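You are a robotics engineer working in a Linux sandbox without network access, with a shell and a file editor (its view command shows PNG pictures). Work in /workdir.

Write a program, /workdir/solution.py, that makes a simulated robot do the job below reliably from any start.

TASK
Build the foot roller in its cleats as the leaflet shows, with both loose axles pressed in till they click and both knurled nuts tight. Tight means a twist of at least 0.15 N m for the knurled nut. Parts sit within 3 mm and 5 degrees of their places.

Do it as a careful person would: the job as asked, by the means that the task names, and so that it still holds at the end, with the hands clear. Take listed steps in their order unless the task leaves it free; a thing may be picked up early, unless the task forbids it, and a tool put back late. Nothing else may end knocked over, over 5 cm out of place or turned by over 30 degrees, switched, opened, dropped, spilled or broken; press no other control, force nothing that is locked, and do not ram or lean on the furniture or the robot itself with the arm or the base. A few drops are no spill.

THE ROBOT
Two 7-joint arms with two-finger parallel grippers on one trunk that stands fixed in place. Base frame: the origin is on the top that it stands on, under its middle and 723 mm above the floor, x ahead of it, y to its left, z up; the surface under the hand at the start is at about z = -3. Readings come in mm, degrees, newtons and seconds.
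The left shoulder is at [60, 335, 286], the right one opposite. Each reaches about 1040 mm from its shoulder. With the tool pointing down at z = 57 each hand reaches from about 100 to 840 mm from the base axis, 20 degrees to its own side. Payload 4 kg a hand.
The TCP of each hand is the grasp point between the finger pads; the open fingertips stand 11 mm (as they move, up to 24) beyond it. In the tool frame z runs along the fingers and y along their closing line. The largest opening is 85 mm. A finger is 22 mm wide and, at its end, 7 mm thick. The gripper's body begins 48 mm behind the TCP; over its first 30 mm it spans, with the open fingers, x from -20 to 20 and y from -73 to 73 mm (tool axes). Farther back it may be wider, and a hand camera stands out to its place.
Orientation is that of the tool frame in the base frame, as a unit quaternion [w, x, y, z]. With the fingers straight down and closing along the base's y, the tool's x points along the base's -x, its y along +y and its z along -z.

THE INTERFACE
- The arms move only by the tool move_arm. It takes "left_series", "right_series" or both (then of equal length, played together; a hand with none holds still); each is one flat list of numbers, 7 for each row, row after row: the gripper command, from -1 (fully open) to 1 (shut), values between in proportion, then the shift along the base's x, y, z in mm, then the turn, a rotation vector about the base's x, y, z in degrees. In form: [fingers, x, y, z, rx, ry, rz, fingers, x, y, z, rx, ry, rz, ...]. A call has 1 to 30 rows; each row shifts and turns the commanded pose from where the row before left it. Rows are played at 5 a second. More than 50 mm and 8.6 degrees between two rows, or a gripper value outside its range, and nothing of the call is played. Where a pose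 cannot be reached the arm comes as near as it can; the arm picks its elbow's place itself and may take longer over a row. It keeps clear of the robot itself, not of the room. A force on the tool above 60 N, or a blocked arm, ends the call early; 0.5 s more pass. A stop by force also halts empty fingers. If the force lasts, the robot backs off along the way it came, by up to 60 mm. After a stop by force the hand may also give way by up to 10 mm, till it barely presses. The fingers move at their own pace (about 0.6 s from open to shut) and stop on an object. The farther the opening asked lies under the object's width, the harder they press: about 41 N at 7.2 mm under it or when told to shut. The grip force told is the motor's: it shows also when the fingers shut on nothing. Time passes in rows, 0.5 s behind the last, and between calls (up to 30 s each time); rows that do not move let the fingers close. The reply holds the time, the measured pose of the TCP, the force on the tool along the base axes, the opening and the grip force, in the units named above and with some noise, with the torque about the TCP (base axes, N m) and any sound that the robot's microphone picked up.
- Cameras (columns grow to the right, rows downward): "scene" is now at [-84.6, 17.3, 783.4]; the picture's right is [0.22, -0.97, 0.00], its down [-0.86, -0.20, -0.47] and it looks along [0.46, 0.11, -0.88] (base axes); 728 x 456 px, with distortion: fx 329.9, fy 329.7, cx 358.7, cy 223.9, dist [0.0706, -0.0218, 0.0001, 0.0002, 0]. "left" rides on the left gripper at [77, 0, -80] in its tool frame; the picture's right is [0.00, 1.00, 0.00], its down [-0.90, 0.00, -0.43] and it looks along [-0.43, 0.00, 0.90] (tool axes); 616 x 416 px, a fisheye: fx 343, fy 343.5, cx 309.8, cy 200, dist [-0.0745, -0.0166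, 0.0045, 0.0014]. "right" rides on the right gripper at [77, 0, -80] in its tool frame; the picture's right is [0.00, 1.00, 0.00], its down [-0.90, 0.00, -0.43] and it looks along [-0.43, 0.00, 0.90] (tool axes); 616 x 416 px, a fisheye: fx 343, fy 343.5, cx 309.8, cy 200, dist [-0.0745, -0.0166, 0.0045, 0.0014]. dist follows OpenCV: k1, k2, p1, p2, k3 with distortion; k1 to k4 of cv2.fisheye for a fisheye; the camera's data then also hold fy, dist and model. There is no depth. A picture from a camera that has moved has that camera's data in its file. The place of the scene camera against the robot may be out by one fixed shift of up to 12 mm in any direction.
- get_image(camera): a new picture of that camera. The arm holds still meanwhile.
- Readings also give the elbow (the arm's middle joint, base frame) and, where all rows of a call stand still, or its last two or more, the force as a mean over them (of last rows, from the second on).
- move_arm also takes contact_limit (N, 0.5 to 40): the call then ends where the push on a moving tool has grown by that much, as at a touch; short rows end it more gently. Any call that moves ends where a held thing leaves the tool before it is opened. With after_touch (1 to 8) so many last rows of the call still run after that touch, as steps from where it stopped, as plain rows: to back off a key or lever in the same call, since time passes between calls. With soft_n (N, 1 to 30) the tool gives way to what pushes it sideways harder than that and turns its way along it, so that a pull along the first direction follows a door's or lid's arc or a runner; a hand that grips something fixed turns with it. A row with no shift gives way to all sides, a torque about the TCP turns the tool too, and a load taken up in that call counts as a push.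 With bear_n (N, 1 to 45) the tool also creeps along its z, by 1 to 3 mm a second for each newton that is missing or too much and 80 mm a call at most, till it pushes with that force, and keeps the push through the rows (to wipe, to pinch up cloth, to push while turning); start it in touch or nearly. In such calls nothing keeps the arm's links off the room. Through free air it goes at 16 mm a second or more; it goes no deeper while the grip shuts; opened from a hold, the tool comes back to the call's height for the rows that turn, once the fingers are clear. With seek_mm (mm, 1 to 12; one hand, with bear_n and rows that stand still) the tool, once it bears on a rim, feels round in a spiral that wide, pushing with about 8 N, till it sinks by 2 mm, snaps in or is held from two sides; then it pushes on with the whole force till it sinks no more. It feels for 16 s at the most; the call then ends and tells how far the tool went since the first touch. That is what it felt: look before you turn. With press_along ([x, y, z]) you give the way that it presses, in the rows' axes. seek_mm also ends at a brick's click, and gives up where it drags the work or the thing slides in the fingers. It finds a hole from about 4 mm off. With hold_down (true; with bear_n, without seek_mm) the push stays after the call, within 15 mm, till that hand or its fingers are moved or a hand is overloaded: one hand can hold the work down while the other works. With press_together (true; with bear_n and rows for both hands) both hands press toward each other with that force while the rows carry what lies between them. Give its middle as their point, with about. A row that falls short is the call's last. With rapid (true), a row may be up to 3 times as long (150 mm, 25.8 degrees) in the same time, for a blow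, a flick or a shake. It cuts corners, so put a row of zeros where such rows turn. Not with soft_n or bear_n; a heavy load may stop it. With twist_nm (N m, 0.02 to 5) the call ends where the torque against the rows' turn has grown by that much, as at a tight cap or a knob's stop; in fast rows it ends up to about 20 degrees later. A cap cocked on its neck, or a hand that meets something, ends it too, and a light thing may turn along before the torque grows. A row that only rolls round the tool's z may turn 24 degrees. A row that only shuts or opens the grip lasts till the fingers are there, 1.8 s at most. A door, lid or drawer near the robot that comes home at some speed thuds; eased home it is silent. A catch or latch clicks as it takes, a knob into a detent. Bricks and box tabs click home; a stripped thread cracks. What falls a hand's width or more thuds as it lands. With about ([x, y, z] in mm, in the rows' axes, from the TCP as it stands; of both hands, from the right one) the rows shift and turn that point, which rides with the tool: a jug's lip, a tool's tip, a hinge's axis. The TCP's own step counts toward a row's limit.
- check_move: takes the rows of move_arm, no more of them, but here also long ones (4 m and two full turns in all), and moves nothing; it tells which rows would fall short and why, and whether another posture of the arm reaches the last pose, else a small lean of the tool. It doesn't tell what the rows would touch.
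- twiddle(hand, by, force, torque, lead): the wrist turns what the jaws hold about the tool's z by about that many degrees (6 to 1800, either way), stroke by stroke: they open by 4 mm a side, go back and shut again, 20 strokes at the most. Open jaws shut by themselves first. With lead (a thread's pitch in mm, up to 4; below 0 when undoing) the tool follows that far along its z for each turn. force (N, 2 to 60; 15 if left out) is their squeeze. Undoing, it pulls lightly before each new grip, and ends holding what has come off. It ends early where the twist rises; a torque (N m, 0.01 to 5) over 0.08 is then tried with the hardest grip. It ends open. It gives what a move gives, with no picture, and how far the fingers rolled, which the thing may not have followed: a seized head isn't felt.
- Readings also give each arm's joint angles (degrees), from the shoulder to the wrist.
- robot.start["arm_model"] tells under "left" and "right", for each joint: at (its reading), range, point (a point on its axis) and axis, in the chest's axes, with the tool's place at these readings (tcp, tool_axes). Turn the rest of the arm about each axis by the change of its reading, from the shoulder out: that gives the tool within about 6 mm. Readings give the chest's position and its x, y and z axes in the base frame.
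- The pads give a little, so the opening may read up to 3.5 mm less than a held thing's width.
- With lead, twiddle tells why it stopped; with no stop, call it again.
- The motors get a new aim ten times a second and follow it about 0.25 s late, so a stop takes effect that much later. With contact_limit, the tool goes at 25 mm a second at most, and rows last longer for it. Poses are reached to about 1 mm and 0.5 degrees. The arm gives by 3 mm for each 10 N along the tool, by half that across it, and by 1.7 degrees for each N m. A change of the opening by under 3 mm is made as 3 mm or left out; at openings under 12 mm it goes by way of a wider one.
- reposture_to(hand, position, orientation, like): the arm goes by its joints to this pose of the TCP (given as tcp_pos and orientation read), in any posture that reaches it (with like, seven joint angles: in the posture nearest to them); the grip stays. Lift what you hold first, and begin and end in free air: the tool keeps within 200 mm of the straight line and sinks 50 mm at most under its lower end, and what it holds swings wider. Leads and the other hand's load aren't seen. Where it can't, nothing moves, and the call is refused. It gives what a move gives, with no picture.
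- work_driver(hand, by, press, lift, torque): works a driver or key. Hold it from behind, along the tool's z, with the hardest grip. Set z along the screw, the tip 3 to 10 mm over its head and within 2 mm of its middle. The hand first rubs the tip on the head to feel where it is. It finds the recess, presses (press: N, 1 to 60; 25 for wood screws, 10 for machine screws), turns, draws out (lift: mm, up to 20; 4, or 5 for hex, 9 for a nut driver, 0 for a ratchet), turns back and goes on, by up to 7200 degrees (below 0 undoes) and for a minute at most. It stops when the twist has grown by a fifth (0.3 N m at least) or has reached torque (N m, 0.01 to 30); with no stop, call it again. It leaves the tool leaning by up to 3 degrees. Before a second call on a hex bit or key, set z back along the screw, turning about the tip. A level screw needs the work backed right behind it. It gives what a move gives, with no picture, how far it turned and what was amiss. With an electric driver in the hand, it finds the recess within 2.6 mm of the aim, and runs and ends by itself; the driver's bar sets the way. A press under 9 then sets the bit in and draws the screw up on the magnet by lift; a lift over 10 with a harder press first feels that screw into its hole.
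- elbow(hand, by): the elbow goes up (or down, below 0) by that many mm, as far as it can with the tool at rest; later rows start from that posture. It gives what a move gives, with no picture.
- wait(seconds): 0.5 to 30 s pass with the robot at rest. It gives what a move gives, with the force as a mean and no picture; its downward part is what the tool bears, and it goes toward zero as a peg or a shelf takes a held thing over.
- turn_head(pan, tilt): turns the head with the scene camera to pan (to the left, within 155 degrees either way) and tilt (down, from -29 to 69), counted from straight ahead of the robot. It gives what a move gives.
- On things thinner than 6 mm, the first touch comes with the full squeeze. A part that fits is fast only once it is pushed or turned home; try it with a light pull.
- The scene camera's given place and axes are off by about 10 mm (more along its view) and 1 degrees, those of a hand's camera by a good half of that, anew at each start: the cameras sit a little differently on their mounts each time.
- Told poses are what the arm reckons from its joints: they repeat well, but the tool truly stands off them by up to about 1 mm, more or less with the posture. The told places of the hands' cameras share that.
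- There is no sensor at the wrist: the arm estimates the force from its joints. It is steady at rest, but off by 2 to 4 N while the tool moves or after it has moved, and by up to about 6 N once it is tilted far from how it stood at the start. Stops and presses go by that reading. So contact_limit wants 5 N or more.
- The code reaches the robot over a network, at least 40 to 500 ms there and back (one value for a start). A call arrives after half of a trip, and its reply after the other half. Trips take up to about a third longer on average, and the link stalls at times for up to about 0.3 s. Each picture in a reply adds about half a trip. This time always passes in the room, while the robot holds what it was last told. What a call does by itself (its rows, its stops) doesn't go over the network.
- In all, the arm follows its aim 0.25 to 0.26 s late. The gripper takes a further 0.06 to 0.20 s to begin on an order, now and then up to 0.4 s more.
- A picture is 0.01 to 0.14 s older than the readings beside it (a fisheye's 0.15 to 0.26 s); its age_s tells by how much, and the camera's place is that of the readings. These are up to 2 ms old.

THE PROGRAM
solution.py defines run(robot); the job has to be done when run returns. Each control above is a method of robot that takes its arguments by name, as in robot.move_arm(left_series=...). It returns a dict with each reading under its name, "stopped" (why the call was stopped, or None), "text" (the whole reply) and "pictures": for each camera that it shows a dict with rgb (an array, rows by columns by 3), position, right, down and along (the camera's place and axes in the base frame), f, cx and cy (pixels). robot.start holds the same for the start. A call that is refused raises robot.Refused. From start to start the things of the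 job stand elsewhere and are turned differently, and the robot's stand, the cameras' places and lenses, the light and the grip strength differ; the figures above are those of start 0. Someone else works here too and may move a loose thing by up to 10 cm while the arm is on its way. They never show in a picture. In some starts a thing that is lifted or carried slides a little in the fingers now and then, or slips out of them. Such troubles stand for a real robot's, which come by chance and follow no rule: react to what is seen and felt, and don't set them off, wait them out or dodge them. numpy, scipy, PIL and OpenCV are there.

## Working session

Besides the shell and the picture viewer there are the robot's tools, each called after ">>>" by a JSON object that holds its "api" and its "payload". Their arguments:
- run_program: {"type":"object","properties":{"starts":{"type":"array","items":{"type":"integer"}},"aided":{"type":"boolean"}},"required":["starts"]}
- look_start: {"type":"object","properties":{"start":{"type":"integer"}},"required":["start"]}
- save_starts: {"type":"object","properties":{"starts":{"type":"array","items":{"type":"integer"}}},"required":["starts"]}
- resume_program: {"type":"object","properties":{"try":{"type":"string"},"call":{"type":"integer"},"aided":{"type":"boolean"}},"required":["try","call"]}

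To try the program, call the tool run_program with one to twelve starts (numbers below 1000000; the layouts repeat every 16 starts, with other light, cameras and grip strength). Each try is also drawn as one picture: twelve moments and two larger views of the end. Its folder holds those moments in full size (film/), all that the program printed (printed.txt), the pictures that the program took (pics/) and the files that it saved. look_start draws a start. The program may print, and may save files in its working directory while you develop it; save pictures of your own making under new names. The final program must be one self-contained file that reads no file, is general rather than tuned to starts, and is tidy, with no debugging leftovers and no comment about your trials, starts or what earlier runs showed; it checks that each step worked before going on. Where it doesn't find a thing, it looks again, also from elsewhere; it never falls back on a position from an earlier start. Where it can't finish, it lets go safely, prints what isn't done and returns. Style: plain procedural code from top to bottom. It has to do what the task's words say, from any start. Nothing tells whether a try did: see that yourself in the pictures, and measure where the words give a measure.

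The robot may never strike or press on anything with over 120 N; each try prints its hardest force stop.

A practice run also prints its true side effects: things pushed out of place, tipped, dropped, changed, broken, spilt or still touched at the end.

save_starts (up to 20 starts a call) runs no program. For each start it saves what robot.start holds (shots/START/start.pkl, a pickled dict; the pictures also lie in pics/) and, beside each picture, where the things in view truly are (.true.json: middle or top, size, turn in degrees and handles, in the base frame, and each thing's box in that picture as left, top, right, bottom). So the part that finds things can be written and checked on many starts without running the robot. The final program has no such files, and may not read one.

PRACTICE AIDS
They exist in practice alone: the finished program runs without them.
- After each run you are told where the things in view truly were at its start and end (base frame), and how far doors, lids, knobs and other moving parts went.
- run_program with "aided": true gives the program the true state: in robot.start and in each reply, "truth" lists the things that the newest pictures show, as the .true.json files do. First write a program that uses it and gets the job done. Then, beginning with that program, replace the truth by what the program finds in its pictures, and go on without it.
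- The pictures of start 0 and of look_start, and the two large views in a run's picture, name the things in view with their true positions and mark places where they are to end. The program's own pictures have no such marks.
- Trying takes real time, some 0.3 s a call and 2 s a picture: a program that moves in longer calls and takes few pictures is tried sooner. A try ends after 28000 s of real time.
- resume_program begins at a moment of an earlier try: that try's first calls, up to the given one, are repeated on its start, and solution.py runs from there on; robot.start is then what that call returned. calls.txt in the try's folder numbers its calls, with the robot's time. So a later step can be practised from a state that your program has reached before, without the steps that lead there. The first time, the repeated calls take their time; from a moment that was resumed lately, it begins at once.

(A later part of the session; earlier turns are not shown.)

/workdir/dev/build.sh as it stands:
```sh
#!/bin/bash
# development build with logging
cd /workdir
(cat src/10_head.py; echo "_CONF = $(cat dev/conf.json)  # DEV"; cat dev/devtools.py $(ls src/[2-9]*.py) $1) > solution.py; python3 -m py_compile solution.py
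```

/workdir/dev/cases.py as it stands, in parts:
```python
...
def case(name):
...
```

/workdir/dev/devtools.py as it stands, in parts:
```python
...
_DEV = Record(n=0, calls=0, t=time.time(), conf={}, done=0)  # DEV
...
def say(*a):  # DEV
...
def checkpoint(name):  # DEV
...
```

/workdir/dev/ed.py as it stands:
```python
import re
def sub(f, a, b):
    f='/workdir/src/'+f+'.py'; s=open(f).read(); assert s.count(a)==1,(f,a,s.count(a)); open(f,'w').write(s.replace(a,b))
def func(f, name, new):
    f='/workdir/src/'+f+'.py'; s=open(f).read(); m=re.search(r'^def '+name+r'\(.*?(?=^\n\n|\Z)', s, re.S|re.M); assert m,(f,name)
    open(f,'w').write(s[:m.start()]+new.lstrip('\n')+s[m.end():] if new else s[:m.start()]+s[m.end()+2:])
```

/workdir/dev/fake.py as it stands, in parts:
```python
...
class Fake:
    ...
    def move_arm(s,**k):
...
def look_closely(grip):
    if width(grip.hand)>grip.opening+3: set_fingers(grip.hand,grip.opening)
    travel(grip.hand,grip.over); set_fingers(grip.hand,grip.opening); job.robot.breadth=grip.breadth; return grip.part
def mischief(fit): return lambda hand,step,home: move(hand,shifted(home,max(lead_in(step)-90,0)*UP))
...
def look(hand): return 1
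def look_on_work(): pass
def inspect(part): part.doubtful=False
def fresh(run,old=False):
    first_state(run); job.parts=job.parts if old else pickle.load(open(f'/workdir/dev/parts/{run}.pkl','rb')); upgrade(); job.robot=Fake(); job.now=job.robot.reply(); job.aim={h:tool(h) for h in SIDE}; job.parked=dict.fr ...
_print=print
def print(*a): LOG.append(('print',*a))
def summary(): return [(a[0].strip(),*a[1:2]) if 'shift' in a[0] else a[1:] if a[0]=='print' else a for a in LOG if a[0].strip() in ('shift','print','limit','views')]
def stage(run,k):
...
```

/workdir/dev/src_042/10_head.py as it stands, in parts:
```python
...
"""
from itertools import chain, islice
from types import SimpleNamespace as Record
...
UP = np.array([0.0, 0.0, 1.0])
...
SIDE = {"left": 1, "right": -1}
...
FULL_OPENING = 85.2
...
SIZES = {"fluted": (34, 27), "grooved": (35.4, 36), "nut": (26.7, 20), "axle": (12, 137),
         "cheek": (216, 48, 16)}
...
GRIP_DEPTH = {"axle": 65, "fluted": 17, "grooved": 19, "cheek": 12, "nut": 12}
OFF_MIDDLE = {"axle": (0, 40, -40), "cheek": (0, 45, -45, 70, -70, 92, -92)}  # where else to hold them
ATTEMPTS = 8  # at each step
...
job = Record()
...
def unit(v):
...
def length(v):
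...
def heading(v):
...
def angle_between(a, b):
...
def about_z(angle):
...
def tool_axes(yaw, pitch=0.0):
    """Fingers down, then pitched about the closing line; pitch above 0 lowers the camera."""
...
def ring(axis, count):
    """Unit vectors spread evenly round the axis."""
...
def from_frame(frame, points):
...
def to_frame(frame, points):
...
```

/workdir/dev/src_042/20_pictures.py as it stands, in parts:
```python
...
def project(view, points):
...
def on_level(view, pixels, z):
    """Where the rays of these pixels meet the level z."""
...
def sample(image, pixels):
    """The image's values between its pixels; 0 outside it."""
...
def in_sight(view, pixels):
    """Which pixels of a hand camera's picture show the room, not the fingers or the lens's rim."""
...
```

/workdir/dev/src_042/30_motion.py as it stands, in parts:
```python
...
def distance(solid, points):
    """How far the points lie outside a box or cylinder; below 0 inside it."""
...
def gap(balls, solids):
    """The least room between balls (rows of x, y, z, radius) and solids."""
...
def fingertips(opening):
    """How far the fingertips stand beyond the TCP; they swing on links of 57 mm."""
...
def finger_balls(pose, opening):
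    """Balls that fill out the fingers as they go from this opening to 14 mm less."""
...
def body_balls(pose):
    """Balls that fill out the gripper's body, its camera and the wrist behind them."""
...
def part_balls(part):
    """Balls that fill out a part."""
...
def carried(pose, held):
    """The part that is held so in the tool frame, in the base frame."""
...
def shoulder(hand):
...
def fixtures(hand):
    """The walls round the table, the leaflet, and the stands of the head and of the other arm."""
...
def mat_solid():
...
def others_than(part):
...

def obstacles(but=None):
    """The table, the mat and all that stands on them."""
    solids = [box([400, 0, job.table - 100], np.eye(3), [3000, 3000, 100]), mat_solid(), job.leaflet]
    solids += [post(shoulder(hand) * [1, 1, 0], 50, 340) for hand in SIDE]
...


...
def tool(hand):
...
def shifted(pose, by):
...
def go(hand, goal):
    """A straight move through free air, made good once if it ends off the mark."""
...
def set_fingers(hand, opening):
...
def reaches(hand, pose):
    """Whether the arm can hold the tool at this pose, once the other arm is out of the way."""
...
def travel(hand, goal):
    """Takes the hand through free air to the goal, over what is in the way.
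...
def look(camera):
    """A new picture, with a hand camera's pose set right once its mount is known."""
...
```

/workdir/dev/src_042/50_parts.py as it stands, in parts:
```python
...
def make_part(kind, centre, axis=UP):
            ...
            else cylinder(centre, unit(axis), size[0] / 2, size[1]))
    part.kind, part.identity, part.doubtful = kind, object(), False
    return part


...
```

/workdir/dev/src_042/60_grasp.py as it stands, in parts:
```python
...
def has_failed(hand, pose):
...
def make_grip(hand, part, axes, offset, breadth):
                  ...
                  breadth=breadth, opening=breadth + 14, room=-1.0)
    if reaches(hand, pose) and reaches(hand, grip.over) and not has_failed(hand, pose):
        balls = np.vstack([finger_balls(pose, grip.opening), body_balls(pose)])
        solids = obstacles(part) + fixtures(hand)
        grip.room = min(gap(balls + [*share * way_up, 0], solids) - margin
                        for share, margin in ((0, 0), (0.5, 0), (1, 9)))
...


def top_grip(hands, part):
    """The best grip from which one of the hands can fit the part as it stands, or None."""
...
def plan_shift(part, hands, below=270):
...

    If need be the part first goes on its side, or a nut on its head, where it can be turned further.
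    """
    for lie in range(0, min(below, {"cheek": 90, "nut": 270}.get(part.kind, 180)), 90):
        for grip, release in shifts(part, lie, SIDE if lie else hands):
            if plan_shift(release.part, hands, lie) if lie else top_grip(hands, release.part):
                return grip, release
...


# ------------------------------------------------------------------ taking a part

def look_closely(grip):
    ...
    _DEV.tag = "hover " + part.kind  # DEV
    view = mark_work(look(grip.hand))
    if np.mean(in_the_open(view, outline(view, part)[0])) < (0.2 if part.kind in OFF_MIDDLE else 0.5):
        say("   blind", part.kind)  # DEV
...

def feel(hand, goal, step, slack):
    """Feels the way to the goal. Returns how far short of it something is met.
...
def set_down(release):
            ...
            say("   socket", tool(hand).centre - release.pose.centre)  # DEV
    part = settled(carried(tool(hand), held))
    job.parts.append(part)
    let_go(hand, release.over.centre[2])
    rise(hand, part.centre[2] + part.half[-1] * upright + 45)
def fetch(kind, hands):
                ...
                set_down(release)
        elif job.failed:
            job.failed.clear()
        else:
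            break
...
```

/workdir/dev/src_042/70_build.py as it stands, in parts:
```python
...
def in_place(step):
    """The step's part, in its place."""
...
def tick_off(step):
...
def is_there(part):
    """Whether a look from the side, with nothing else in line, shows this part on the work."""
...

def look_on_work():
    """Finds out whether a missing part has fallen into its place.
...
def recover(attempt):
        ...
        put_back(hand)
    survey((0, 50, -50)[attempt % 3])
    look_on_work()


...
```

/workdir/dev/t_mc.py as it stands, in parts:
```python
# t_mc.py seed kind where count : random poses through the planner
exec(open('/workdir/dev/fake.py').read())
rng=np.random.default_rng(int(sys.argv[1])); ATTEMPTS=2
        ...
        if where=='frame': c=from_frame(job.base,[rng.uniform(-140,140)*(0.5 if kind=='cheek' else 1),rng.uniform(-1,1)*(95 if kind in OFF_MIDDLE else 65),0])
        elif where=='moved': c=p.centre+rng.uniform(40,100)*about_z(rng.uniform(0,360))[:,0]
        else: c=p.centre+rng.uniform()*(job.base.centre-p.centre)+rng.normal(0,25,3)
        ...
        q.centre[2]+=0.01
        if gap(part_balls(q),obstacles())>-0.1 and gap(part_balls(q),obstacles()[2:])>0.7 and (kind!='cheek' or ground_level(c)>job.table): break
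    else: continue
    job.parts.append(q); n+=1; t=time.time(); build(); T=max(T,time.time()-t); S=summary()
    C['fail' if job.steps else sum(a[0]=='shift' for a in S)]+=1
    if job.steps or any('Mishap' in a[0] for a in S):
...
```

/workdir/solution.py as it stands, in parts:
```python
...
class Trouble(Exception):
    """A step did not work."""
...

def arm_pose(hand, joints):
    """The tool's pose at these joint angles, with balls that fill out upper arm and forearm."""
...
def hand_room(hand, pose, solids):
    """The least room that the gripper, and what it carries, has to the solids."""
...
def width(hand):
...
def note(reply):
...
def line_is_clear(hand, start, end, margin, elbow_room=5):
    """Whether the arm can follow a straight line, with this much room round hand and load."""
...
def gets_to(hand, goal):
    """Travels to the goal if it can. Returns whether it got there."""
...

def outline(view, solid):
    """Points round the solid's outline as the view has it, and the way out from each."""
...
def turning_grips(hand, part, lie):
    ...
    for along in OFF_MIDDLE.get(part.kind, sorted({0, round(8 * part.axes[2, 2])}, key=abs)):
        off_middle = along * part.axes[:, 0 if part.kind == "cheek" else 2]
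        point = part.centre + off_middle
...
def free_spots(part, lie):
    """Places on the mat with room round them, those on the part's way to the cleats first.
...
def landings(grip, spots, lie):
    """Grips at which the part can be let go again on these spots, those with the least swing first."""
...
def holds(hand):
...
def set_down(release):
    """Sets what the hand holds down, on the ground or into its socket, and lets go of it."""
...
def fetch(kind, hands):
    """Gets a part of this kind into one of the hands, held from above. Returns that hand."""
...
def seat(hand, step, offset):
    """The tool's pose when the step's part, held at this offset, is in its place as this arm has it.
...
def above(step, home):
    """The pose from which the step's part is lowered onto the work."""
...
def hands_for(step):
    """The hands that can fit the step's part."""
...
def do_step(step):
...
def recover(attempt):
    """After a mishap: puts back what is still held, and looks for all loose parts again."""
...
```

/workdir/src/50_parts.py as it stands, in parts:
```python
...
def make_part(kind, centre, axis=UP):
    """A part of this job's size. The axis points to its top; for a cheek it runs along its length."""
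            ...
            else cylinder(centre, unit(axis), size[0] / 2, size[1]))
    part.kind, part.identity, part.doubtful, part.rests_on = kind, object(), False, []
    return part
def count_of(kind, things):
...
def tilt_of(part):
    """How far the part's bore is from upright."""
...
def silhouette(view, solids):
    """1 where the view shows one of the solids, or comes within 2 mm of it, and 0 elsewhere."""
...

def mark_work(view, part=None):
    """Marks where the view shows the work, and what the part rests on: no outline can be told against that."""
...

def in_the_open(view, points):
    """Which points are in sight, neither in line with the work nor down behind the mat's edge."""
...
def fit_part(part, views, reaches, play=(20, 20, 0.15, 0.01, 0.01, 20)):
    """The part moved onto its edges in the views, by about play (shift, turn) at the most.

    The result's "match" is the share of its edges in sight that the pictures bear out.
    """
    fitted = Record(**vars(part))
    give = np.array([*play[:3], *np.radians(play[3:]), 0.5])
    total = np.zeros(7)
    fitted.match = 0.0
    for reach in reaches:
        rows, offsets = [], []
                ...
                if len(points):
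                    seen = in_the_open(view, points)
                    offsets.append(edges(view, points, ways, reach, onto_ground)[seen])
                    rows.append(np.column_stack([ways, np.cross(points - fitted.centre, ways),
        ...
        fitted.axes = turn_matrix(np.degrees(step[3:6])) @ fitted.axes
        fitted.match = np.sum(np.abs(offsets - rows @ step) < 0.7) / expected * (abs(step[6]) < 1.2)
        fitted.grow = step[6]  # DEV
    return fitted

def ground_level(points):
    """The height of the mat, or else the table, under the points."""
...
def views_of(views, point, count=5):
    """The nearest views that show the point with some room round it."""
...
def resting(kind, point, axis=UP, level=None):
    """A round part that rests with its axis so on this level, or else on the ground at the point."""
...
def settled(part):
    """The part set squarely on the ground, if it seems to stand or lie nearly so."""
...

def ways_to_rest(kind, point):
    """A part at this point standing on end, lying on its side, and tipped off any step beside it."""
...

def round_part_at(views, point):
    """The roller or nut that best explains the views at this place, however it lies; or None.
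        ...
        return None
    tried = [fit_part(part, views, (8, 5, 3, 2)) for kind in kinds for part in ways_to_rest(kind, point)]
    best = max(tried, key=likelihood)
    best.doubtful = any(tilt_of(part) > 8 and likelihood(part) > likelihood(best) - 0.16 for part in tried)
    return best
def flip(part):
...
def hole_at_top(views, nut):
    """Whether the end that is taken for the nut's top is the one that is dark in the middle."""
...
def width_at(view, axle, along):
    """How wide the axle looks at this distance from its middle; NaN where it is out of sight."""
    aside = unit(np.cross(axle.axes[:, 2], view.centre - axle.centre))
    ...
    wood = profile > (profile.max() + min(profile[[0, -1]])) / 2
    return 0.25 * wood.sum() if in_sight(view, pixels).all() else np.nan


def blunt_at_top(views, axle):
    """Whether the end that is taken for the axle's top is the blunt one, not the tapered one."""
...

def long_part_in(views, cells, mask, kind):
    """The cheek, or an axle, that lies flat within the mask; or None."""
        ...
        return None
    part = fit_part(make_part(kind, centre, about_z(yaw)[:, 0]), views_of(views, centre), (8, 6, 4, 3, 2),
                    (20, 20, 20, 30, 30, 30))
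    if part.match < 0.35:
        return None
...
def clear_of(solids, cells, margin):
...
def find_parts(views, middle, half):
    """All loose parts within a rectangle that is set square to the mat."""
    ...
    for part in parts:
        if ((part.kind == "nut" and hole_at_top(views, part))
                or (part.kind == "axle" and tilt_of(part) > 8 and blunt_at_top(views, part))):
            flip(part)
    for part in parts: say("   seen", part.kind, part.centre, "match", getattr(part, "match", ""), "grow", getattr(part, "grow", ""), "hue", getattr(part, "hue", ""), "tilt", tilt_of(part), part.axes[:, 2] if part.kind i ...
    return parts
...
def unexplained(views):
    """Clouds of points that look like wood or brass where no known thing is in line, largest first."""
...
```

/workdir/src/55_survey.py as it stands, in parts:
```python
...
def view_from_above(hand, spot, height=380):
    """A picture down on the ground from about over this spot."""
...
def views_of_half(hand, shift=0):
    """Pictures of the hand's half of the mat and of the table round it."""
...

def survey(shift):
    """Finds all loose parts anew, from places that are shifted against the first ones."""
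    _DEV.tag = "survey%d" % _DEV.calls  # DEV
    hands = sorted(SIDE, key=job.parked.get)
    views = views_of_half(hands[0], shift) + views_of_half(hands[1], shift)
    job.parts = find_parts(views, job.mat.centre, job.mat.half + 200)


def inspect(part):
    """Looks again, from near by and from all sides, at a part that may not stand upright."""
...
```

View /workdir/v/a.png

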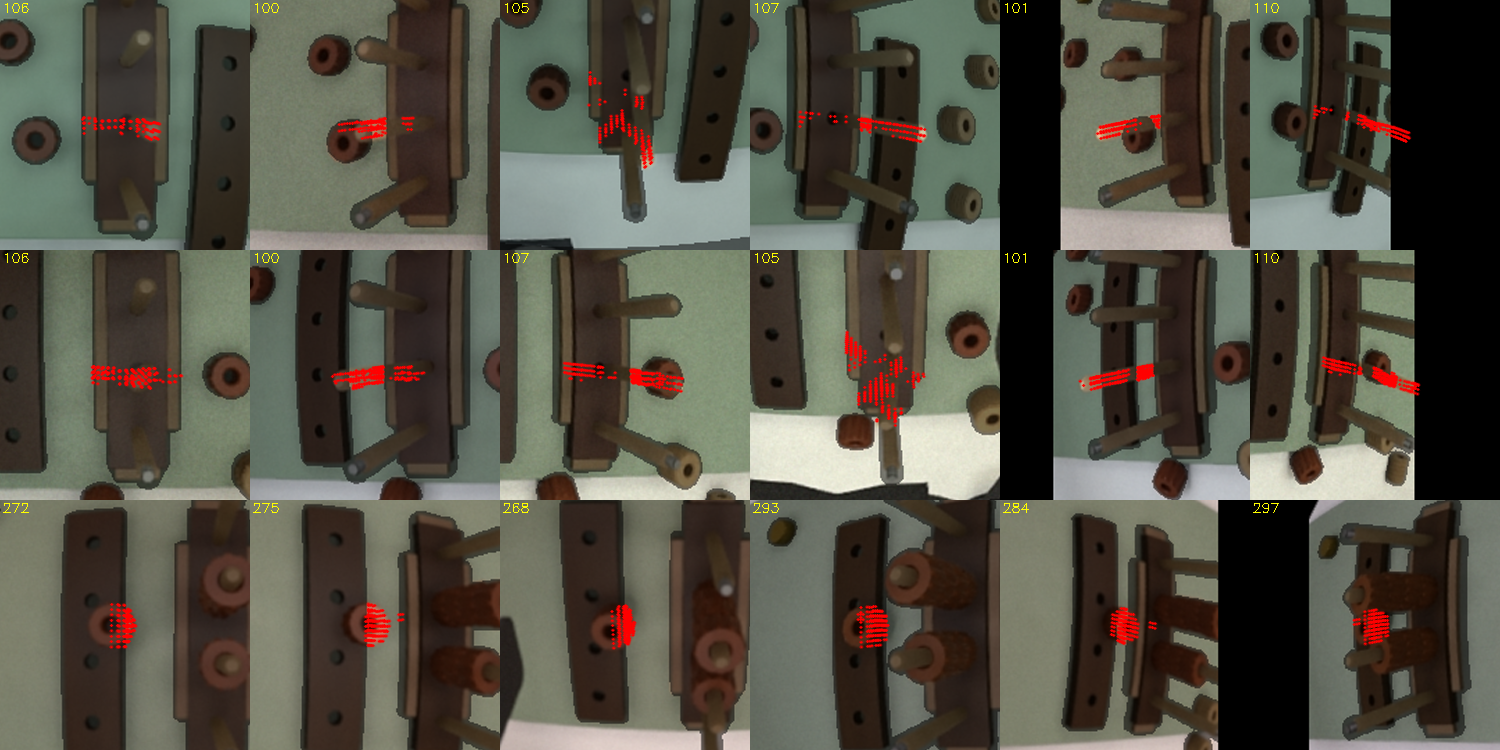

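```bash
cd /workdir && cat > /tmp/e.py <<'E'
exec(open('/workdir/dev/ed.py').read())
sub('10_head','from itertools import chain, islice','from itertools import chain, islice, product')
sub('10_head','''OFF_MIDDLE = {"axle": (0, 40, -40), "cheek": (0, 45, -45, 70, -70, 92, -92)}  # where else to hold them''',
'''OFF_MIDDLE = {"axle": (0, 30, -30, 55, -55), "cheek": (0, 45, -45, 70, -70, 92, -92)}  # where to hold them''')
sub('30_motion','''def obstacles(but=None):
''','''def touching(part):
    """The things that the part lies on or against."""
    balls = part_balls(part)
    return [solid for solid in job.fixed + job.sockets + others_than(part) if gap(balls, [solid]) < 4]


def obstacles(but=None):
''')
sub('50_parts','part.kind, part.identity, part.doubtful, part.rests_on = kind, object(), False, []','part.kind, part.identity, part.doubtful = kind, object(), False')
func('50_parts','mark_work','''
def mark_work(view, others=()):
    """Marks where the view shows the work, or these other things: no outline can be told against them."""
    view.work = silhouette(view, [*job.fixed, *others])
    return view
''')
sub('50_parts','''def ground_level(points):''','''def fit_freely(part, views):
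    return fit_part(part, views, (8, 6, 4, 3, 2), (20, 20, 20, 30, 30, 30))


def ground_level(points):''')
sub('50_parts','''    part = fit_part(make_part(kind, centre, about_z(yaw)[:, 0]), views_of(views, centre), (8, 6, 4, 3, 2),
                    (20, 20, 20, 30, 30, 30))
''','''    part = fit_freely(make_part(kind, centre, about_z(yaw)[:, 0]), views_of(views, centre))
    part.doubtful = kind == "axle"
''')
sub('50_parts','''    The result's "match" is the share of its edges in sight that the pictures bear out.
''','''    The result's "support" counts the points on its edges that the pictures bear out, and "match"
    is their share of those in sight.
''')
sub('50_parts','''    total = np.zeros(7)
    fitted.match = 0.0
''','''    total = np.zeros(7)
''')
sub('50_parts','''            fitted.match = 0.0
            break''','''            fitted.support = fitted.match = 0.0
            break''')
sub('50_parts','''        fitted.match = np.sum(np.abs(offsets - rows @ step) < 0.7) / expected * (abs(step[6]) < 1.2)
''','''        fitted.support = np.sum(np.abs(offsets - rows @ step) < 0.7) * (abs(step[6]) < 1.2)
        fitted.match = fitted.support / expected
''')
sub('50_parts','''                    seen = in_the_open(view, points)
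''','''                    seen = in_the_open(view, points) if onto_ground else is_visible(view, points)
''')
func('50_parts','in_the_open','''
def is_visible(view, points):
    """Which points are in sight, and not down behind the mat's edge."""
    pixels, level = project(view, points), job.mat.centre[2]
    behind = (points[..., 2] < level - 4) & (ground_level(on_level(view, pixels, level)) > job.table)
    return in_sight(view, pixels) & ~behind


def in_the_open(view, points):
    """Which points are visible, and not in line with the work."""
    return is_visible(view, points) & (sample(view.work, project(view, points)) < 0.5)
''')
func('50_parts','ways_to_rest','''
def ways_to_rest(kind, point, beside=()):
    """A part at this point standing on end, lying on its side, and tipped off any step beside it.

    It rests on the ground, or on top of one of the things beside the point.
    """
    spokes = ring(UP, 12) @ job.mat.axes.T
    tops = [solid.centre[2] + solid.half[-1] for solid in beside
            if distance(solid, [*point[:2], solid.centre[2]]) < 3]
    ways = []
    for level in {*ground_level(point + 10 * spokes), *tops}:
        axes = [UP, *spokes[:6]]
        raised = ~clear_of([mat_solid(), *job.fixed, *beside], [*point[:2], level + 5] + 30 * spokes, 0)
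        if raised.any():
            off = -unit(spokes[raised].sum(axis=0))
            axes += [UP + np.tan(np.radians(tilt)) * off for tilt in (26, 36, 46, -56)]
        ways += [resting(kind, point, axis, level) for axis in axes]
    return ways
''')
sub('50_parts','''def round_part_at(views, point):''','''def round_part_at(views, point, beside=()):''')
sub('50_parts','''    tried = [fit_part(part, views, (8, 5, 3, 2)) for kind in kinds for part in ways_to_rest(kind, point)]
''','''    tried = [fit_part(part, views, (8, 5, 3, 2))
             for kind in kinds for part in ways_to_rest(kind, point, beside)]
''')
sub('50_parts','''    return 0.25 * wood.sum() if in_sight(view, pixels).all() else np.nan
''','''    alone = in_sight(view, pixels).all() and (sample(view.warmth, pixels[:, [0, -1]]) < 0.2).all()
    return 0.25 * wood.sum() if alone else np.nan
''')
sub('50_parts','NaN where it is out of sight."""','NaN unless it has bare ground on both sides."""')
sub('50_parts','"""How wide the axle looks at this distance from its middle; NaN','"""How wide the axle looks so far from its middle; NaN')
sub('50_parts','''def long_part_in(''','''def tell_ends_apart(views, part):
    """Makes the axis of a nut, or of an axle that has fallen over, point to its top."""
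    if ((part.kind == "nut" and hole_at_top(views, part))
            or (part.kind == "axle" and tilt_of(part) > 8 and blunt_at_top(views, part))):
        flip(part)


def long_part_in(''')
sub('50_parts','''        if ((part.kind == "nut" and hole_at_top(views, part))
                or (part.kind == "axle" and tilt_of(part) > 8 and blunt_at_top(views, part))):
            flip(part)
    for part in parts: say''','''        tell_ends_apart(views, part)
    for part in parts: say''')
open('/workdir/src/50_parts.py','a').write('''

def axles_through(cloud):
    """Axles that begin in the cloud and take in much of it."""
    points, half = cloud[::len(cloud) // 30 + 1], SIZES["axle"][1] / 2 * job.scale
    axles = [make_part("axle", end + half * unit(other - end), other - end)
             for end, other in product(points, points) if length(other - end) > 25]
    return sorted(axles, key=lambda axle: -np.sum(distance(axle, cloud) < 2))


def stray_part(views, kind, cloud):
    """The axle, roller or nut that best explains the cloud, on or against the things beside it; or None."""
    middle = np.median(cloud, axis=0)
    beside = [solid for solid in job.fixed + job.sockets + job.parts if distance(solid, cloud).min() < 25]
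    views = [mark_work(view, beside) for view in views_of(views, middle, 9)]
    guesses = axles_through(cloud) if kind == "axle" else [
        part for aside in (0, *12 * ring(UP, 5)) for part in ways_to_rest(kind, middle + aside, beside)]
    solids = obstacles()
    tried = [fit_freely(part, views) if kind == "axle" else fit_part(part, views, (8, 5, 3, 2))
             for part in islice((part for part in guesses if gap(part_balls(part), solids) > -7), 80) if views]
    for p in sorted(tried, key=lambda p: -p.support * p.match)[:4]: say("   stray", p.centre, p.axes[:, 2], p.support, p.match, gap(part_balls(p), solids), len(tried))  # DEV
    return max((part for part in tried if part.match > 0.3 and gap(part_balls(part), solids) > -4),
               key=lambda part: part.support * part.match, default=None)
''')
func('55_survey','survey','''
def survey(shift):
    """Finds all loose parts anew, from places that are shifted against the first ones. Returns the views."""
    _DEV.tag = "survey%d" % _DEV.calls  # DEV
    hands = sorted(SIDE, key=job.parked.get)
    views = views_of_half(hands[0], shift) + views_of_half(hands[1], shift)
    job.parts = find_parts(views, job.mat.centre, job.mat.half + 240)
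    return views
''')
func('55_survey','inspect','''
def views_round(point):
    """Pictures of the point from near by and from all sides."""
    hand = min(SIDE, key=lambda hand: length(point - shoulder(hand)))
    job.opening[hand] = FULL_OPENING
    _DEV.tag = "near%d" % _DEV.calls  # DEV
    views = [view_from_above(hand, point + job.mat.axes @ [x, y, 0], 220)
             for x, y in ((135, 0), (45, 100), (-30, 0), (45, -100))]
    return [view for view in views if view is not None]


def inspect(part):
    """Looks again at a part that may not stand upright."""
    beside, part.doubtful = touching(part), False
    views = [mark_work(view, beside) for view in views_round(part.centre)]
    if len(views) < 2:
        return
    seen = fit_freely(part, views) if part.kind == "axle" else round_part_at(views, part.centre, beside)
    if seen is not None and seen.match > 0.3:
        if seen.axes[:, 2] @ part.axes[:, 2] < 0:
            flip(seen)
        tell_ends_apart(views, seen)
        seen.doubtful = False
        job.parts = others_than(part) + [seen]
    if seen is not None: say("   near", part.kind, part.centre, part.axes[:, 2], getattr(part, "match", 0), "->", seen.kind, seen.centre, seen.axes[:, 2], seen.match, [view.n for view in views], getattr(seen, "votes", ""))  # DEV


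def look_on_things(views, kind):
    """Looks for an axle, roller or nut that has come to rest on or against other things."""
    for cloud in unexplained(views):
        say("   cloud", len(cloud), np.median(cloud, axis=0), np.ptp(cloud, axis=0))  # DEV
        views = views + views_round(np.median(cloud, axis=0))
        part = stray_part(views, kind, cloud)
        if part is not None:
            if part.axes[2, 2] < 0:
                flip(part)
            tell_ends_apart(views, part)
            job.parts.append(part)
            return
''')
sub('60_grasp','''        solids = obstacles(part) + fixtures(hand)
        grip.room = min(''','''        solids = obstacles(part) + fixtures(hand)
        grip.room = min(''')
sub('60_grasp','''    if reaches(hand, pose) and reaches(hand, grip.over) and not has_failed(hand, pose):
''','''    if (gap(body_balls(pose), [part]) > 0 and reaches(hand, pose) and reaches(hand, grip.over)
            and not has_failed(hand, pose)):
''')
sub('60_grasp','''    If need be the part first goes on its side, or a nut on its head, where it can be turned further.
    """
    for lie in range(0, min(''','''    If need be the part first goes on its side, or a nut on its head, where it can be turned further.
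    An axle that has fallen against other things first goes where both of its ends can be seen.
    """
    first = 90 if part.kind == "axle" and tilt_of(part) > 8 and touching(part) else 0
    for lie in range(first, min(''')
sub('60_grasp','''    view = mark_work(look(grip.hand))
''','''    view = mark_work(look(grip.hand), [solid for solid in touching(part) if solid.kind])
''')
sub('60_grasp','''    part = settled(carried(tool(hand), held))
''','''    part = settled(carried(tool(hand), held))
    part.doubtful = part.kind == "axle" and not upright
''')
sub('60_grasp','''# ------------------------------------------------------------------ taking a part
''','''# ------------------------------------------------------------------ freeing a part that is hemmed in

def crowding(part, by, solids):
    """How much of the room that fingers and gripper need is taken up, once the part is shifted by so much."""
    probes = np.vstack([radius * ring(UP, 24) + height * UP for radius, height in
                        ((20, 3), (32, 3), (45, 3), (30, 70), (60, 70), (90, 70), (120, 70), (70, 150))])
    along = part.axes[:, 0 if part.kind == "cheek" else 2]
    return min(np.sum(~clear_of(solids, part.centre + by + off * along + probes, 5))
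               for off in OFF_MIDDLE.get(part.kind, [0])[:3])


def pushes(part, solids):
    """Level shifts that take the part past the solids to where it has more room, the best first."""
    balls, now = part_balls(part), crowding(part, 0, solids)
    yaw = job.mat.yaw if tilt_of(part) < 8 or part.kind == "cheek" else heading(part.axes[:, 2])
    options = []
    for turn, far in product(range(0, 360, 30), (30, 50, 70, 100, 130)):
        by = far * about_z(yaw + turn)[:, 0]
        swept = np.vstack([balls + [*share * by, 0] for share in np.linspace(0, 1, far // 8)])
        cost = crowding(part, by, solids) + far / 15
        if cost < now and all(gap(swept, [solid]) > min(gap(balls, [solid]), 3) - 2.5 for solid in solids):
            options.append((cost, by))
    return [by for _, by in sorted(options, key=lambda option: option[0])]


def behind(part, by, axes, depth):
    """The pose with the shut fingertips just behind the part, and this far under its middle."""
    pose = Record(centre=part.centre - fingertips(0) * axes[:, 2], axes=axes)
    balls = finger_balls(pose, 0)
    pose = shifted(pose, (part.centre[2] - depth - np.min(balls[:, 2] - balls[:, 3])) * UP)
    while min(gap(finger_balls(shifted(pose, up * UP), 0), [part]) for up in (0, 8, 16)) < 4:
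        pose = shifted(pose, -2 * unit(by))
    return pose


def plan_push(part):
    """A hand, its pose and its shift, by which it pushes the part out into the open; or None."""
    for hand in sorted(SIDE, key=lambda hand: length(part.centre - shoulder(hand))):
        solids = obstacles(part) + fixtures(hand)
        for by, depth, pitch, turn in product(pushes(part, solids), (part.half.min() / 2, 0.5),
                                              (0, -20, 20, -40, 40, -60), (0, 90, 180, 270)):
            pose = behind(part, by, tool_axes(heading(by) + turn, pitch), depth)
            balls = np.vstack([finger_balls(pose, 0), body_balls(pose)])
            corners = [55 * UP, 0 * UP, by, by + 55 * UP]
            way = np.linspace(corners[:-1], corners[1:], 12).reshape(-1, 3)
            if (all(reaches(hand, shifted(pose, corner)) for corner in corners)
                    and gap(np.vstack([balls + [*shift, 0] for shift in way]), solids) > 1.5):
                return hand, pose, by
    return None


def push_free(part):
    """Pushes a part that the fingers cannot get round gently out into the open. False if there is no way."""
    hand, pose, by = plan_push(part) or (None, None, None)
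    if hand is None:
        return False
    say("   push", part.kind, part.centre, by, hand, heading(pose.axes[:, 0]), angle_between(pose.axes[:, 0], UP) - 90)  # DEV
    set_fingers(hand, 0)
    travel(hand, shifted(pose, 55 * UP))
    short = feel(hand, pose, 45, 2.5)
    if short:
        go(hand, shifted(pose, (short + 1.5) * UP))
    moved = by - unit(by) * feel(hand, shifted(job.aim[hand], by), 45, 5)
    part.centre = part.centre + moved
    go(hand, shifted(job.aim[hand], -5 * unit(by)))
    go(hand, shifted(job.aim[hand], 55 * UP))
    return True


# ------------------------------------------------------------------ taking a part
''')
sub('60_grasp','''        elif job.failed:
            job.failed.clear()
''','''        elif any(push_free(part) for part in parts):
            survey(0)
        elif job.failed:
            job.failed.clear()
''')
func('70_build','look_on_work','''
def look_on_work(kind):
    """Whether a missing part has fallen into its place.

    A roller or the cheek is then done with, an axle is taken from there again, and a nut is turned there.
    """
    step = next((step for step in job.steps[:2] if step.kind == kind and is_there(in_place(step))), None)
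    if step is None:
        return False
    if kind == "axle":
        job.parts.append(make_part(kind, in_place(step).centre + 2 * UP))
    elif kind == "nut":
        step.on_stud = True
    else:
        tick_off(step)
    return True
''')
sub('70_build','''    survey((0, 50, -50)[attempt % 3])
    look_on_work()
''','''    views, kind = survey((0, 50, -50)[attempt % 3]), job.steps[0].kind
    if count_of(kind, job.parts) < count_of(kind, job.steps) and not look_on_work(kind) and kind != "cheek":
        look_on_things(views, kind)
''')
E
python3 /tmp/e.py; cat > /tmp/a.py <<'E'
exec(open('/workdir/dev/cases.py').read())
views_round=lambda p:[]
for c in ('38','42','92','93'):
    V=case(c); t=time.time(); k=job.steps[0].kind; look_on_things(V,k); print(c,time.time()-t)
    job.now={h+'_joint angles':[12-SIDE[h]*job.mat.yaw,-3,0,55,0,70,0] for h in SIDE}
    for p in job.parts:
        if p.kind==k: t=time.time(); print(to_frame(job.base,p.centre),tilt_of(p),'grip',top_grip(SIDE,p) is not None); r=plan_push(p); print(time.time()-t,r and (r[0],r[1].axes[:,2],r[2]))
E
python3 /tmp/a.py; grep -n "side" runs/026_start38/log.txt | head -3
```

```text
   cloud 132 [342.34 193.82 115.7 ] [ 13.89  41.35 128.  ]
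   stray [338.98 192.78  88.68] [-0.06 -0.13  0.99] 92 0.7 -0.81 80
   stray [339.13 192.03  89.01] [ 0.06 -0.13  0.99] 90 0.71 -0.49 80
   stray [338.65 187.07  88.18] [-0.01  0.02 -1.  ] 80 0.74 -1.83 80
   stray [339.79 202.48  90.77] [ 0.01  0.29 -0.96] 96 0.6 5.33 80
38 4.9882166385650635
[-24.72   2.41  69.57] 8.16022539372544 grip False
0.2594411373138428 ('left', array([-0.,  0., -1.]), array([-12.24, -27.39,   0.  ]))
   cloud 231 [324.71  77.57 102.27] [ 20.4   60.26 132.  ]
   stray [324.58  76.53  92.3 ] [ 0.   -0.07  1.  ] 123 0.57 -0.63 80
   stray [324.04  74.47  92.92] [-0.   -0.05  1.  ] 117 0.6 -0.1 80
   stray [323.98  74.3   92.55] [-0.01 -0.04  1.  ] 116 0.61 -0.48 80
   stray [323.88  73.5   92.43] [ 0.01 -0.02  1.  ] 113 0.6 -0.61 80
42 5.371704816818237
[-25.57   8.85  74.2 ] 4.272729463854108 grip True
0.37102651596069336 ('left', array([-0.,  0., -1.]), array([ 6.75, 29.23,  0.  ]))
   cloud 154 [319.49 211.28  39.18] [32.1  16.31 64.  ]
   stray [319.74 220.62  38.69] [-0. -0.  1.] 82 0.46 -0.13 51
   stray [319.73 220.58  38.69] [-0. -0.  1.] 82 0.45 -0.13 51
   stray [319.75 220.62  38.69] [ 0. -0.  1.] 80 0.44 -0.12 51
   stray [319.91 224.49  29.59] [-0.04 -0.44  0.9 ] 54 0.33 -10.17 51
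92 3.528749465942383
[ 2.8  80.45 20.01] 0.00022374082809166698 grip True
0.31609463691711426 None
93 2.27666974067688
[ 120.   -623.22  -13.87] 89.84644090681718 grip False
0.33858251571655273 ('right', array([-0.32, -0.56, -0.77]), array([50.44, 86.35,  0.  ]))
```

```bash
cd /workdir && python3 - <<'E'
s=open('dev/fake.py').read()
s=s.replace("def look_on_work(): pass","def look_on_work(kind): return True").replace("in ('shift','print'","in ('push','shift','print'").replace("if 'shift' in a[0] else","if 'shift' in a[0] or 'push' in a[0] else").replace("    travel(grip.hand,grip.over); set_fingers","    travel(grip.hand,grip.over); set_fingers")
s+='''_push=push_free
def push_free(part): job.robot.breadth=0; return _push(part)
'''
open('dev/fake.py','w').write(s)
s=open('dev/t_mc.py').read()
s=s.replace("        elif where=='moved'","        elif where=='table':\n            c=from_frame(job.mat,[rng.uniform(-1,1)*(job.mat.half[0]+130),rng.uniform(-1,1)*(job.mat.half[1]+195),0])\n            if ground_level(c)>job.table: continue\n        elif where=='leaf': c=from_frame(job.mat,[job.mat.half[0]+rng.uniform(5,50),rng.uniform(-220,220),0])\n        elif where=='moved'")
s=s.replace("sum(a[0]=='shift' for a in S)]","''.join(a[0][0] for a in S if a[0] in('shift','push'))]").replace("gap(part_balls(q),obstacles())>-0.1","gap(part_balls(q),obstacles()+fixtures('left'))>-0.1")
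open('dev/t_mc.py','w').write(s)
E
(timeout 560 python3 dev/t_mc.py 1 axle:frame:14 axle:table:16 axle:leaf:6 > /tmp/m1.txt 2>&1 &) ; timeout 560 python3 dev/t_mc.py 2 fluted:leaf:8 cheek:frame:8 nut:frame:10 grooved:table:14 > /tmp/m2.txt 2>&1; sleep 5; cat /tmp/m1.txt /tmp/m2.txt
```

```text
Traceback (most recent call last):
  File "/workdir/dev/t_mc.py", line 30, in <module>
    job.parts.append(q); n+=1; t=time.time(); build(); T=max(T,time.time()-t); S=summary()
                                              ~~~~~^^
  File "/workdir/src/70_build.py", line 304, in build
    do_step(job.steps[0])
    ~~~~~~~^^^^^^^^^^^^^^
  File "/workdir/src/70_build.py", line 207, in do_step
    hand, home = grip_on_stud(step) if step.on_stud else bring(step)
                                       ^^^^^^^^^^^^
AttributeError: 'types.SimpleNamespace' object has no attribute 'on_stud'
Traceback (most recent call last):
  File "/workdir/dev/t_mc.py", line 30, in <module>
    job.parts.append(q); n+=1; t=time.time(); build(); T=max(T,time.time()-t); S=summary()
                                              ~~~~~^^
  File "/workdir/src/70_build.py", line 304, in build
    do_step(job.steps[0])
    ~~~~~~~^^^^^^^^^^^^^^
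  File "/workdir/src/70_build.py", line 207, in do_step
    hand, home = grip_on_stud(step) if step.on_stud else bring(step)
                                       ^^^^^^^^^^^^
AttributeError: 'types.SimpleNamespace' object has no attribute 'on_stud'
```

```bash
cd /workdir && sed -i 's/job.faults=\[\]; LOG.clear()/job.faults=[]; job.steps=leaflet_steps(); job.heard=""; LOG.clear()/' dev/fake.py
export OMP_NUM_THREADS=1 OPENBLAS_NUM_THREADS=1; (timeout 560 python3 dev/t_mc.py 1 axle:frame:14 axle:table:16 axle:leaf:6 > /tmp/m1.txt 2>&1 &) ; timeout 560 python3 dev/t_mc.py 2 fluted:leaf:8 cheek:frame:8 nut:frame:10 grooved:table:14 > /tmp/m2.txt 2>&1; sleep 5; cat /tmp/m1.txt /tmp/m2.txt
```

```text
  FAIL 5 [282. 231.] base [-48.  55.] off mat -72.0 t 90 y 13 near cheek 1 {'no axle is to '}
  FAIL 10 [299. 123.] base [-60.  47.] off mat -66.0 t 90 y 176 near None 3 {'no axle is to '}
axle:frame:14 {'s': 4, 'fail': 2, 'ss': 8} 17
   STUCK left held False
      [523. 174. 736.] [19. -3.  0. 55.  0. 70. -0.] room 203 165.9 33 None w 0 [True, True, True, True, False, True]
      [225. 721.  80.] [-54.  31.   0. 120.  44.  27.  77.] room 15 7.6 32 None w 0 [False, False, False, False, False, False]
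   STUCK left held False
      [523. 174. 736.] [19. -3.  0. 55.  0. 70. 59.] room 203 168.2 33 None w 0 [True, True, True, True, False, True]
      [225. 721.  80.] [-54.  31.   0. 120.  44.  27.  77.] room 15 7.6 32 None w 0 [False, False, False, False, False, False]
  FAIL 16 [236. 702.] base [-146.  509.] off mat 146.0 t 90 y 185 near fluted 106 {'the left hand '}
fluted:leaf:8 {'s': 5, '': 2, 'ss': 1} 7
cheek:frame:8 {'s': 8} 12
nut:frame:10 {'ss': 7, 'pss': 1, 's': 2} 23
grooved:table:14 {'s': 11, '': 2, 'ss': 1} 7
```

```bash
cd /workdir && sleep 120; cat /tmp/m1.txt | tail -n +11; cat > /tmp/a.py <<'E'
exec(open('/workdir/dev/fake.py').read())
for run,xy,yaw in ((5,(-48,55),13),(10,(-60,47),176),(16,(-146,509),185)):
    stage(run,1); p=resting('axle',from_frame(job.base,[*xy,0]),about_z(job.mat.yaw+yaw)[:,0]); job.parts.append(p)
    _print(run,[(q.kind,to_frame(job.base,q.centre)[:2].round()) for q in job.parts if length(q.centre-p.centre)<170])
    for h in SIDE:
        S=obstacles(p)+fixtures(h); _print(h,crowding(p,0,S),[(b@job.mat.axes)[:2].round().tolist() for b in pushes(p,S)])
    t=time.time(); r=plan_push(p); _print(time.time()-t,r and (r[0],r[1].axes[:,2],r[2]@job.mat.axes))
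    _print([(f,crowding(p,f*p.axes[:,2],S)) for f in range(-190,200,30)])
E
python3 /tmp/a.py
```

```text
axle:table:16 {'ss': 7, 's': 7, 'fail': 1, 'ps': 1} 45
  FAIL 8 [490. 232.] base [191. 193.] off mat 13.0 t 90 y 93 near leaf 10 {'no axle is to '}
5 [('cheek', array([-0., 97.])), ('fluted', array([ 61., -65.])), ('axle', array([-48.,  55.]))]
left 32 [[-68.0, -16.0], [-97.0, -22.0], [-127.0, -29.0], [-49.0, -11.0], [-29.0, -7.0]]
right 32 [[-68.0, -16.0], [-97.0, -22.0], [-127.0, -29.0], [-49.0, -11.0], [-29.0, -7.0]]
6.19175910949707 None
[(-190, np.int64(2)), (-160, np.int64(2)), (-130, np.int64(2)), (-100, np.int64(2)), (-70, np.int64(2)), (-40, np.int64(16)), (-10, np.int64(32)), (20, np.int64(42)), (50, np.int64(42)), (80, np.int64(44)), (110, np.int64(29)), (140, np.int64(20)), (170, np.int64(8))]
10 [('cheek', array([ -0., 103.])), ('fluted', array([-143.,   31.])), ('grooved', array([-112., -102.])), ('fluted', array([-29., -74.])), ('axle', array([-60.,  47.]))]
left 31 [[-25.0, 17.0]]
right 31 [[-25.0, 17.0]]
1.6522846221923828 None
[(-190, np.int64(6)), (-160, np.int64(14)), (-130, np.int64(31)), (-100, np.int64(37)), (-70, np.int64(39)), (-40, np.int64(40)), (-10, np.int64(36)), (20, np.int64(33)), (50, np.int64(21)), (80, np.int64(14)), (110, np.int64(2)), (140, np.int64(1)), (170, np.int64(1))]
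16 [('fluted', array([-123.,  378.])), ('fluted', array([-61., 390.])), ('axle', array([-146.,  509.]))]
left 20 [[-30.0, -63.0], [6.0, -70.0], [-42.0, -91.0], [40.0, -57.0], [-21.0, -45.0], [4.0, -50.0], [29.0, -41.0], [-106.0, -75.0], [-55.0, -118.0], [-57.0, -40.0], [-82.0, -57.0], [9.0, -100.0], [-13.0, -27.0], [3.0, -30.0], [91.0, -42.0], [-41.0, -29.0], [57.0, -82.0], [17.0, -25.0], [118.0, -55.0], [63.0, -30.0], [-25.0, -17.0], [45.0, -21.0], [27.0, -13.0]]
right 20 [[-30.0, -63.0], [6.0, -70.0], [-42.0, -91.0], [40.0, -57.0], [-21.0, -45.0], [4.0, -50.0], [29.0, -41.0], [-106.0, -75.0], [-55.0, -118.0], [-57.0, -40.0], [-82.0, -57.0], [9.0, -100.0], [-13.0, -27.0], [3.0, -30.0], [91.0, -42.0], [-41.0, -29.0], [57.0, -82.0], [17.0, -25.0], [118.0, -55.0], [63.0, -30.0], [-25.0, -17.0], [45.0, -21.0], [27.0, -13.0]]
0.9189422130584717 ('left', array([-0.16,  0.3 , -0.94]), array([ 40.15, -57.34,   0.  ]))
[(-190, np.int64(36)), (-160, np.int64(33)), (-130, np.int64(29)), (-100, np.int64(26)), (-70, np.int64(26)), (-40, np.int64(26)), (-10, np.int64(20)), (20, np.int64(20)), (50, np.int64(18)), (80, np.int64(18)), (110, np.int64(16)), (140, np.int64(15)), (170, np.int64(12))]
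```

```bash
cd /workdir && cat > /tmp/e.py <<'E'
exec(open('/workdir/dev/ed.py').read())
sub('60_grasp','''    yaw = job.mat.yaw if tilt_of(part) < 8 or part.kind == "cheek" else heading(part.axes[:, 2])
    options = []
    for turn, far in product(range(0, 360, 30), (30, 50, 70, 100, 130)):
        by = far * about_z(yaw + turn)[:, 0]
''','''    yaws = [*job.mat.yaw + np.arange(0, 360, 45), *heading(long_axis(part)) + np.arange(0, 360, 90)]
    options = []
    for yaw, far in product(yaws, (30, 50, 70, 100, 130, 180)):
        by = far * about_z(yaw)[:, 0]
''')
sub('60_grasp','''    along = part.axes[:, 0 if part.kind == "cheek" else 2]
    return min(np.sum(~clear_of(solids, part.centre + by + off * along + probes, 5))
''','''    return min(np.sum(~clear_of(solids, part.centre + by + off * long_axis(part) + probes, 5))
''')
sub('60_grasp','''along * part.axes[:, 0 if part.kind == "cheek" else 2]''','''along * long_axis(part)''')
sub('50_parts','''def outline(view, solid):''','''def long_axis(part):
    return part.axes[:, 0 if part.kind == "cheek" else 2]


def outline(view, solid):''')
func('60_grasp','plan_push','''
def ways_to_push(part):
    """Hands, with their poses and shifts, that can push the part out into the open."""
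    for hand in nearest_hands(part.centre):
        solids = obstacles(part) + fixtures(hand)
        for by in pushes(part, solids):
            corners = [55 * UP, 0 * UP, by, by + 55 * UP]
            way = np.linspace(corners[:-1], corners[1:], 16).reshape(-1, 3)
            for depth, pitch, turn in product((part.half.min() / 2, 0.5), (0, -20, 20, -40, 40, -60),
                                              (0, 90, 180, 270)):
                pose = behind(part, by, tool_axes(heading(by) + turn, pitch), depth)
                balls = np.vstack([finger_balls(pose, 0), body_balls(pose) + [0, 0, 0, 5]])
                if (all(reaches(hand, shifted(pose, corner)) for corner in corners)
                        and gap(np.vstack([balls + [*shift, 0] for shift in way]), solids) > 1.5):
                    yield hand, pose, by
                    break
''')
func('60_grasp','push_free','''
def push_free(part):
    """Pushes a part that the fingers cannot get round gently out into the open. False if there is no way."""
    for hand, pose, by in islice(ways_to_push(part), 8):
        say("   push", part.kind, part.centre, by, hand, heading(pose.axes[:, 0]), angle_between(pose.axes[:, 0], UP) - 90)  # DEV
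        set_fingers(hand, 0)
        if not gets_to(hand, shifted(pose, 55 * UP)):
            continue
        short = feel(hand, pose, 45, 2.5)
        if short:
            go(hand, shifted(pose, (short + 1.5) * UP))
        part.centre = part.centre + by - unit(by) * feel(hand, shifted(job.aim[hand], by), 45, 5)
        go(hand, shifted(job.aim[hand], -5 * unit(by)))
        go(hand, shifted(job.aim[hand], 55 * UP))
        return True
    return False
''')
sub('60_grasp','''    for hand in sorted(SIDE, key=lambda hand: length(part.centre - shoulder(hand))):
        shared''','''    for hand in nearest_hands(part.centre):
        shared''')
sub('55_survey','''    hand = min(SIDE, key=lambda hand: length(point - shoulder(hand)))
''','''    hand = nearest_hands(point)[0]
''')
sub('30_motion','''def arm_pose(hand, joints):''','''def nearest_hands(point):
    return sorted(SIDE, key=lambda hand: length(point - shoulder(hand)))


def arm_pose(hand, joints):''')
sub('55_survey','''            if part.axes[2, 2] < 0:
                flip(part)
''','''            if kind == "axle" and tilt_of(part) < 12:
                part = fit_part(make_part(kind, part.centre), views_of(views, part.centre, 9), (8, 5, 3, 2))
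''')
E
python3 /tmp/e.py; cat > dev/y_drops.py <<'E'


# drop experiment
def let_fall(hand, kind, rng):
    held = job.held[hand]; src = held.source.part.centre; cheek = [p for p in job.parts if p.kind == "cheek"]
    for _ in range(30):
        u = rng.uniform(); v = rng.uniform(0, 120) * about_z(rng.uniform(0, 360))[:, 0]
        if kind in OFF_MIDDLE and u < 0.6: at, how = src + rng.uniform() * (job.base.centre - src) + rng.normal(0, 35, 3), "way"
        elif kind in OFF_MIDDLE or u < 0.5 or not cheek: at, how, v = from_frame(job.base, [rng.uniform(-100, 100), rng.uniform(-45, 45), 0]), "frame", v / 2
        elif u < 0.8: at, how, v = from_frame(cheek[0], [rng.uniform(-100, 100), rng.uniform(-25, 25), 0]), "cheek", v / 3
        else: at, how, v = from_frame(job.mat, [job.mat.half[0] - 5, rng.uniform(-200, 200), 0]), "leaf", 80 * job.mat.axes[:, 0]
        z = job.mat.centre[2] + held.half[-1] + (175 if how == "frame" else rng.uniform(60, 130))
        axes = tool_axes(job.mat.yaw + 180, rng.uniform(-12, 12)); pose = Record(centre=np.array([*at[:2], z]) - axes @ held.centre, axes=axes)
        a, b = shifted(pose, -0.55 * v), shifted(pose, 0.25 * v)
        if reaches(hand, a) and hand_room(hand, a, obstacles()) > 15 and line_is_clear(hand, a, b, 15) and gets_to(hand, a):
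            if not holds(hand): break
            say("   MISCHIEF", kind, how, to_frame(job.base, at)[:2], z, v)
            job.opening[hand] = width(hand) + 16; g = 1 - 2 * job.opening[hand] / FULL_OPENING
            note(job.robot.move_arm(**{hand + "_series": [float(x) for k in (1, 1, g, g) for x in (k, *v / 5, 0, 0, 0)]}))
            job.aim[hand] = tool(hand); job.held[hand] = None; set_fingers(hand, job.opening[hand]); break
    raise Trouble("let fall for a test")


def bring(step):
    hand = fetch(step.kind, hands_for(step))
    if step.drops:
        step.drops -= 1; _DEV.tries = 0; let_fall(hand, step.kind, _DEV.rng)
    if step.dummy:
        say("   GOT", step.kind); step.dummy = 2; raise Trouble("dummy")
    home = seat(hand, step, job.held[hand].centre)
    travel(hand, above(step, home))
    return hand, home


def build():
    _DEV.rng = np.random.default_rng(int(job.base.centre.sum() * 1000) % 2**31)
    steps = list(job.steps)
    for n, drops, dummy in _CONF["plan"]:
        step = steps[n]; step.drops = drops if drops >= 1 else int(_DEV.rng.uniform() < drops); step.dummy = dummy; job.failed = []; _DEV.tries = 0; first = True
        if not any(s is step for s in job.steps): continue
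        job.steps.sort(key=lambda s: s is not step); checkpoint("step")
        while _DEV.tries < 3 and any(s is step for s in job.steps):
            try:
                if not first: _DEV.tries += 1; recover(_DEV.tries - 1)
                first = False
                if any(s is step for s in job.steps): do_step(step)
            except (Trouble, job.robot.Refused) as trouble:
                say("TROUBLE", trouble); checkpoint("trouble")
                if step.dummy == 2:
                    hand = [h for h in SIDE if holds(h)][0]; source = job.held[hand].source
                    set_down(next(landings(source, free_spots(source.part, 0), 0))); break
        else:
            if any(s is step for s in job.steps):
                say("LOST", step.kind); print("LOST", step.kind); return
E
echo '{"plan":[[0,2,0],[1,1,0],[2,2,0],[10,1,1],[17,1,1]]}' > dev/conf.json; dev/build.sh dev/y_drops.py; python3 dev/names.py solution.py
```

```text
unused: ['json', 'run']
long lines: [2169, 2170, 2171, 2172, 2174, 2176, 2180, 2200]
```

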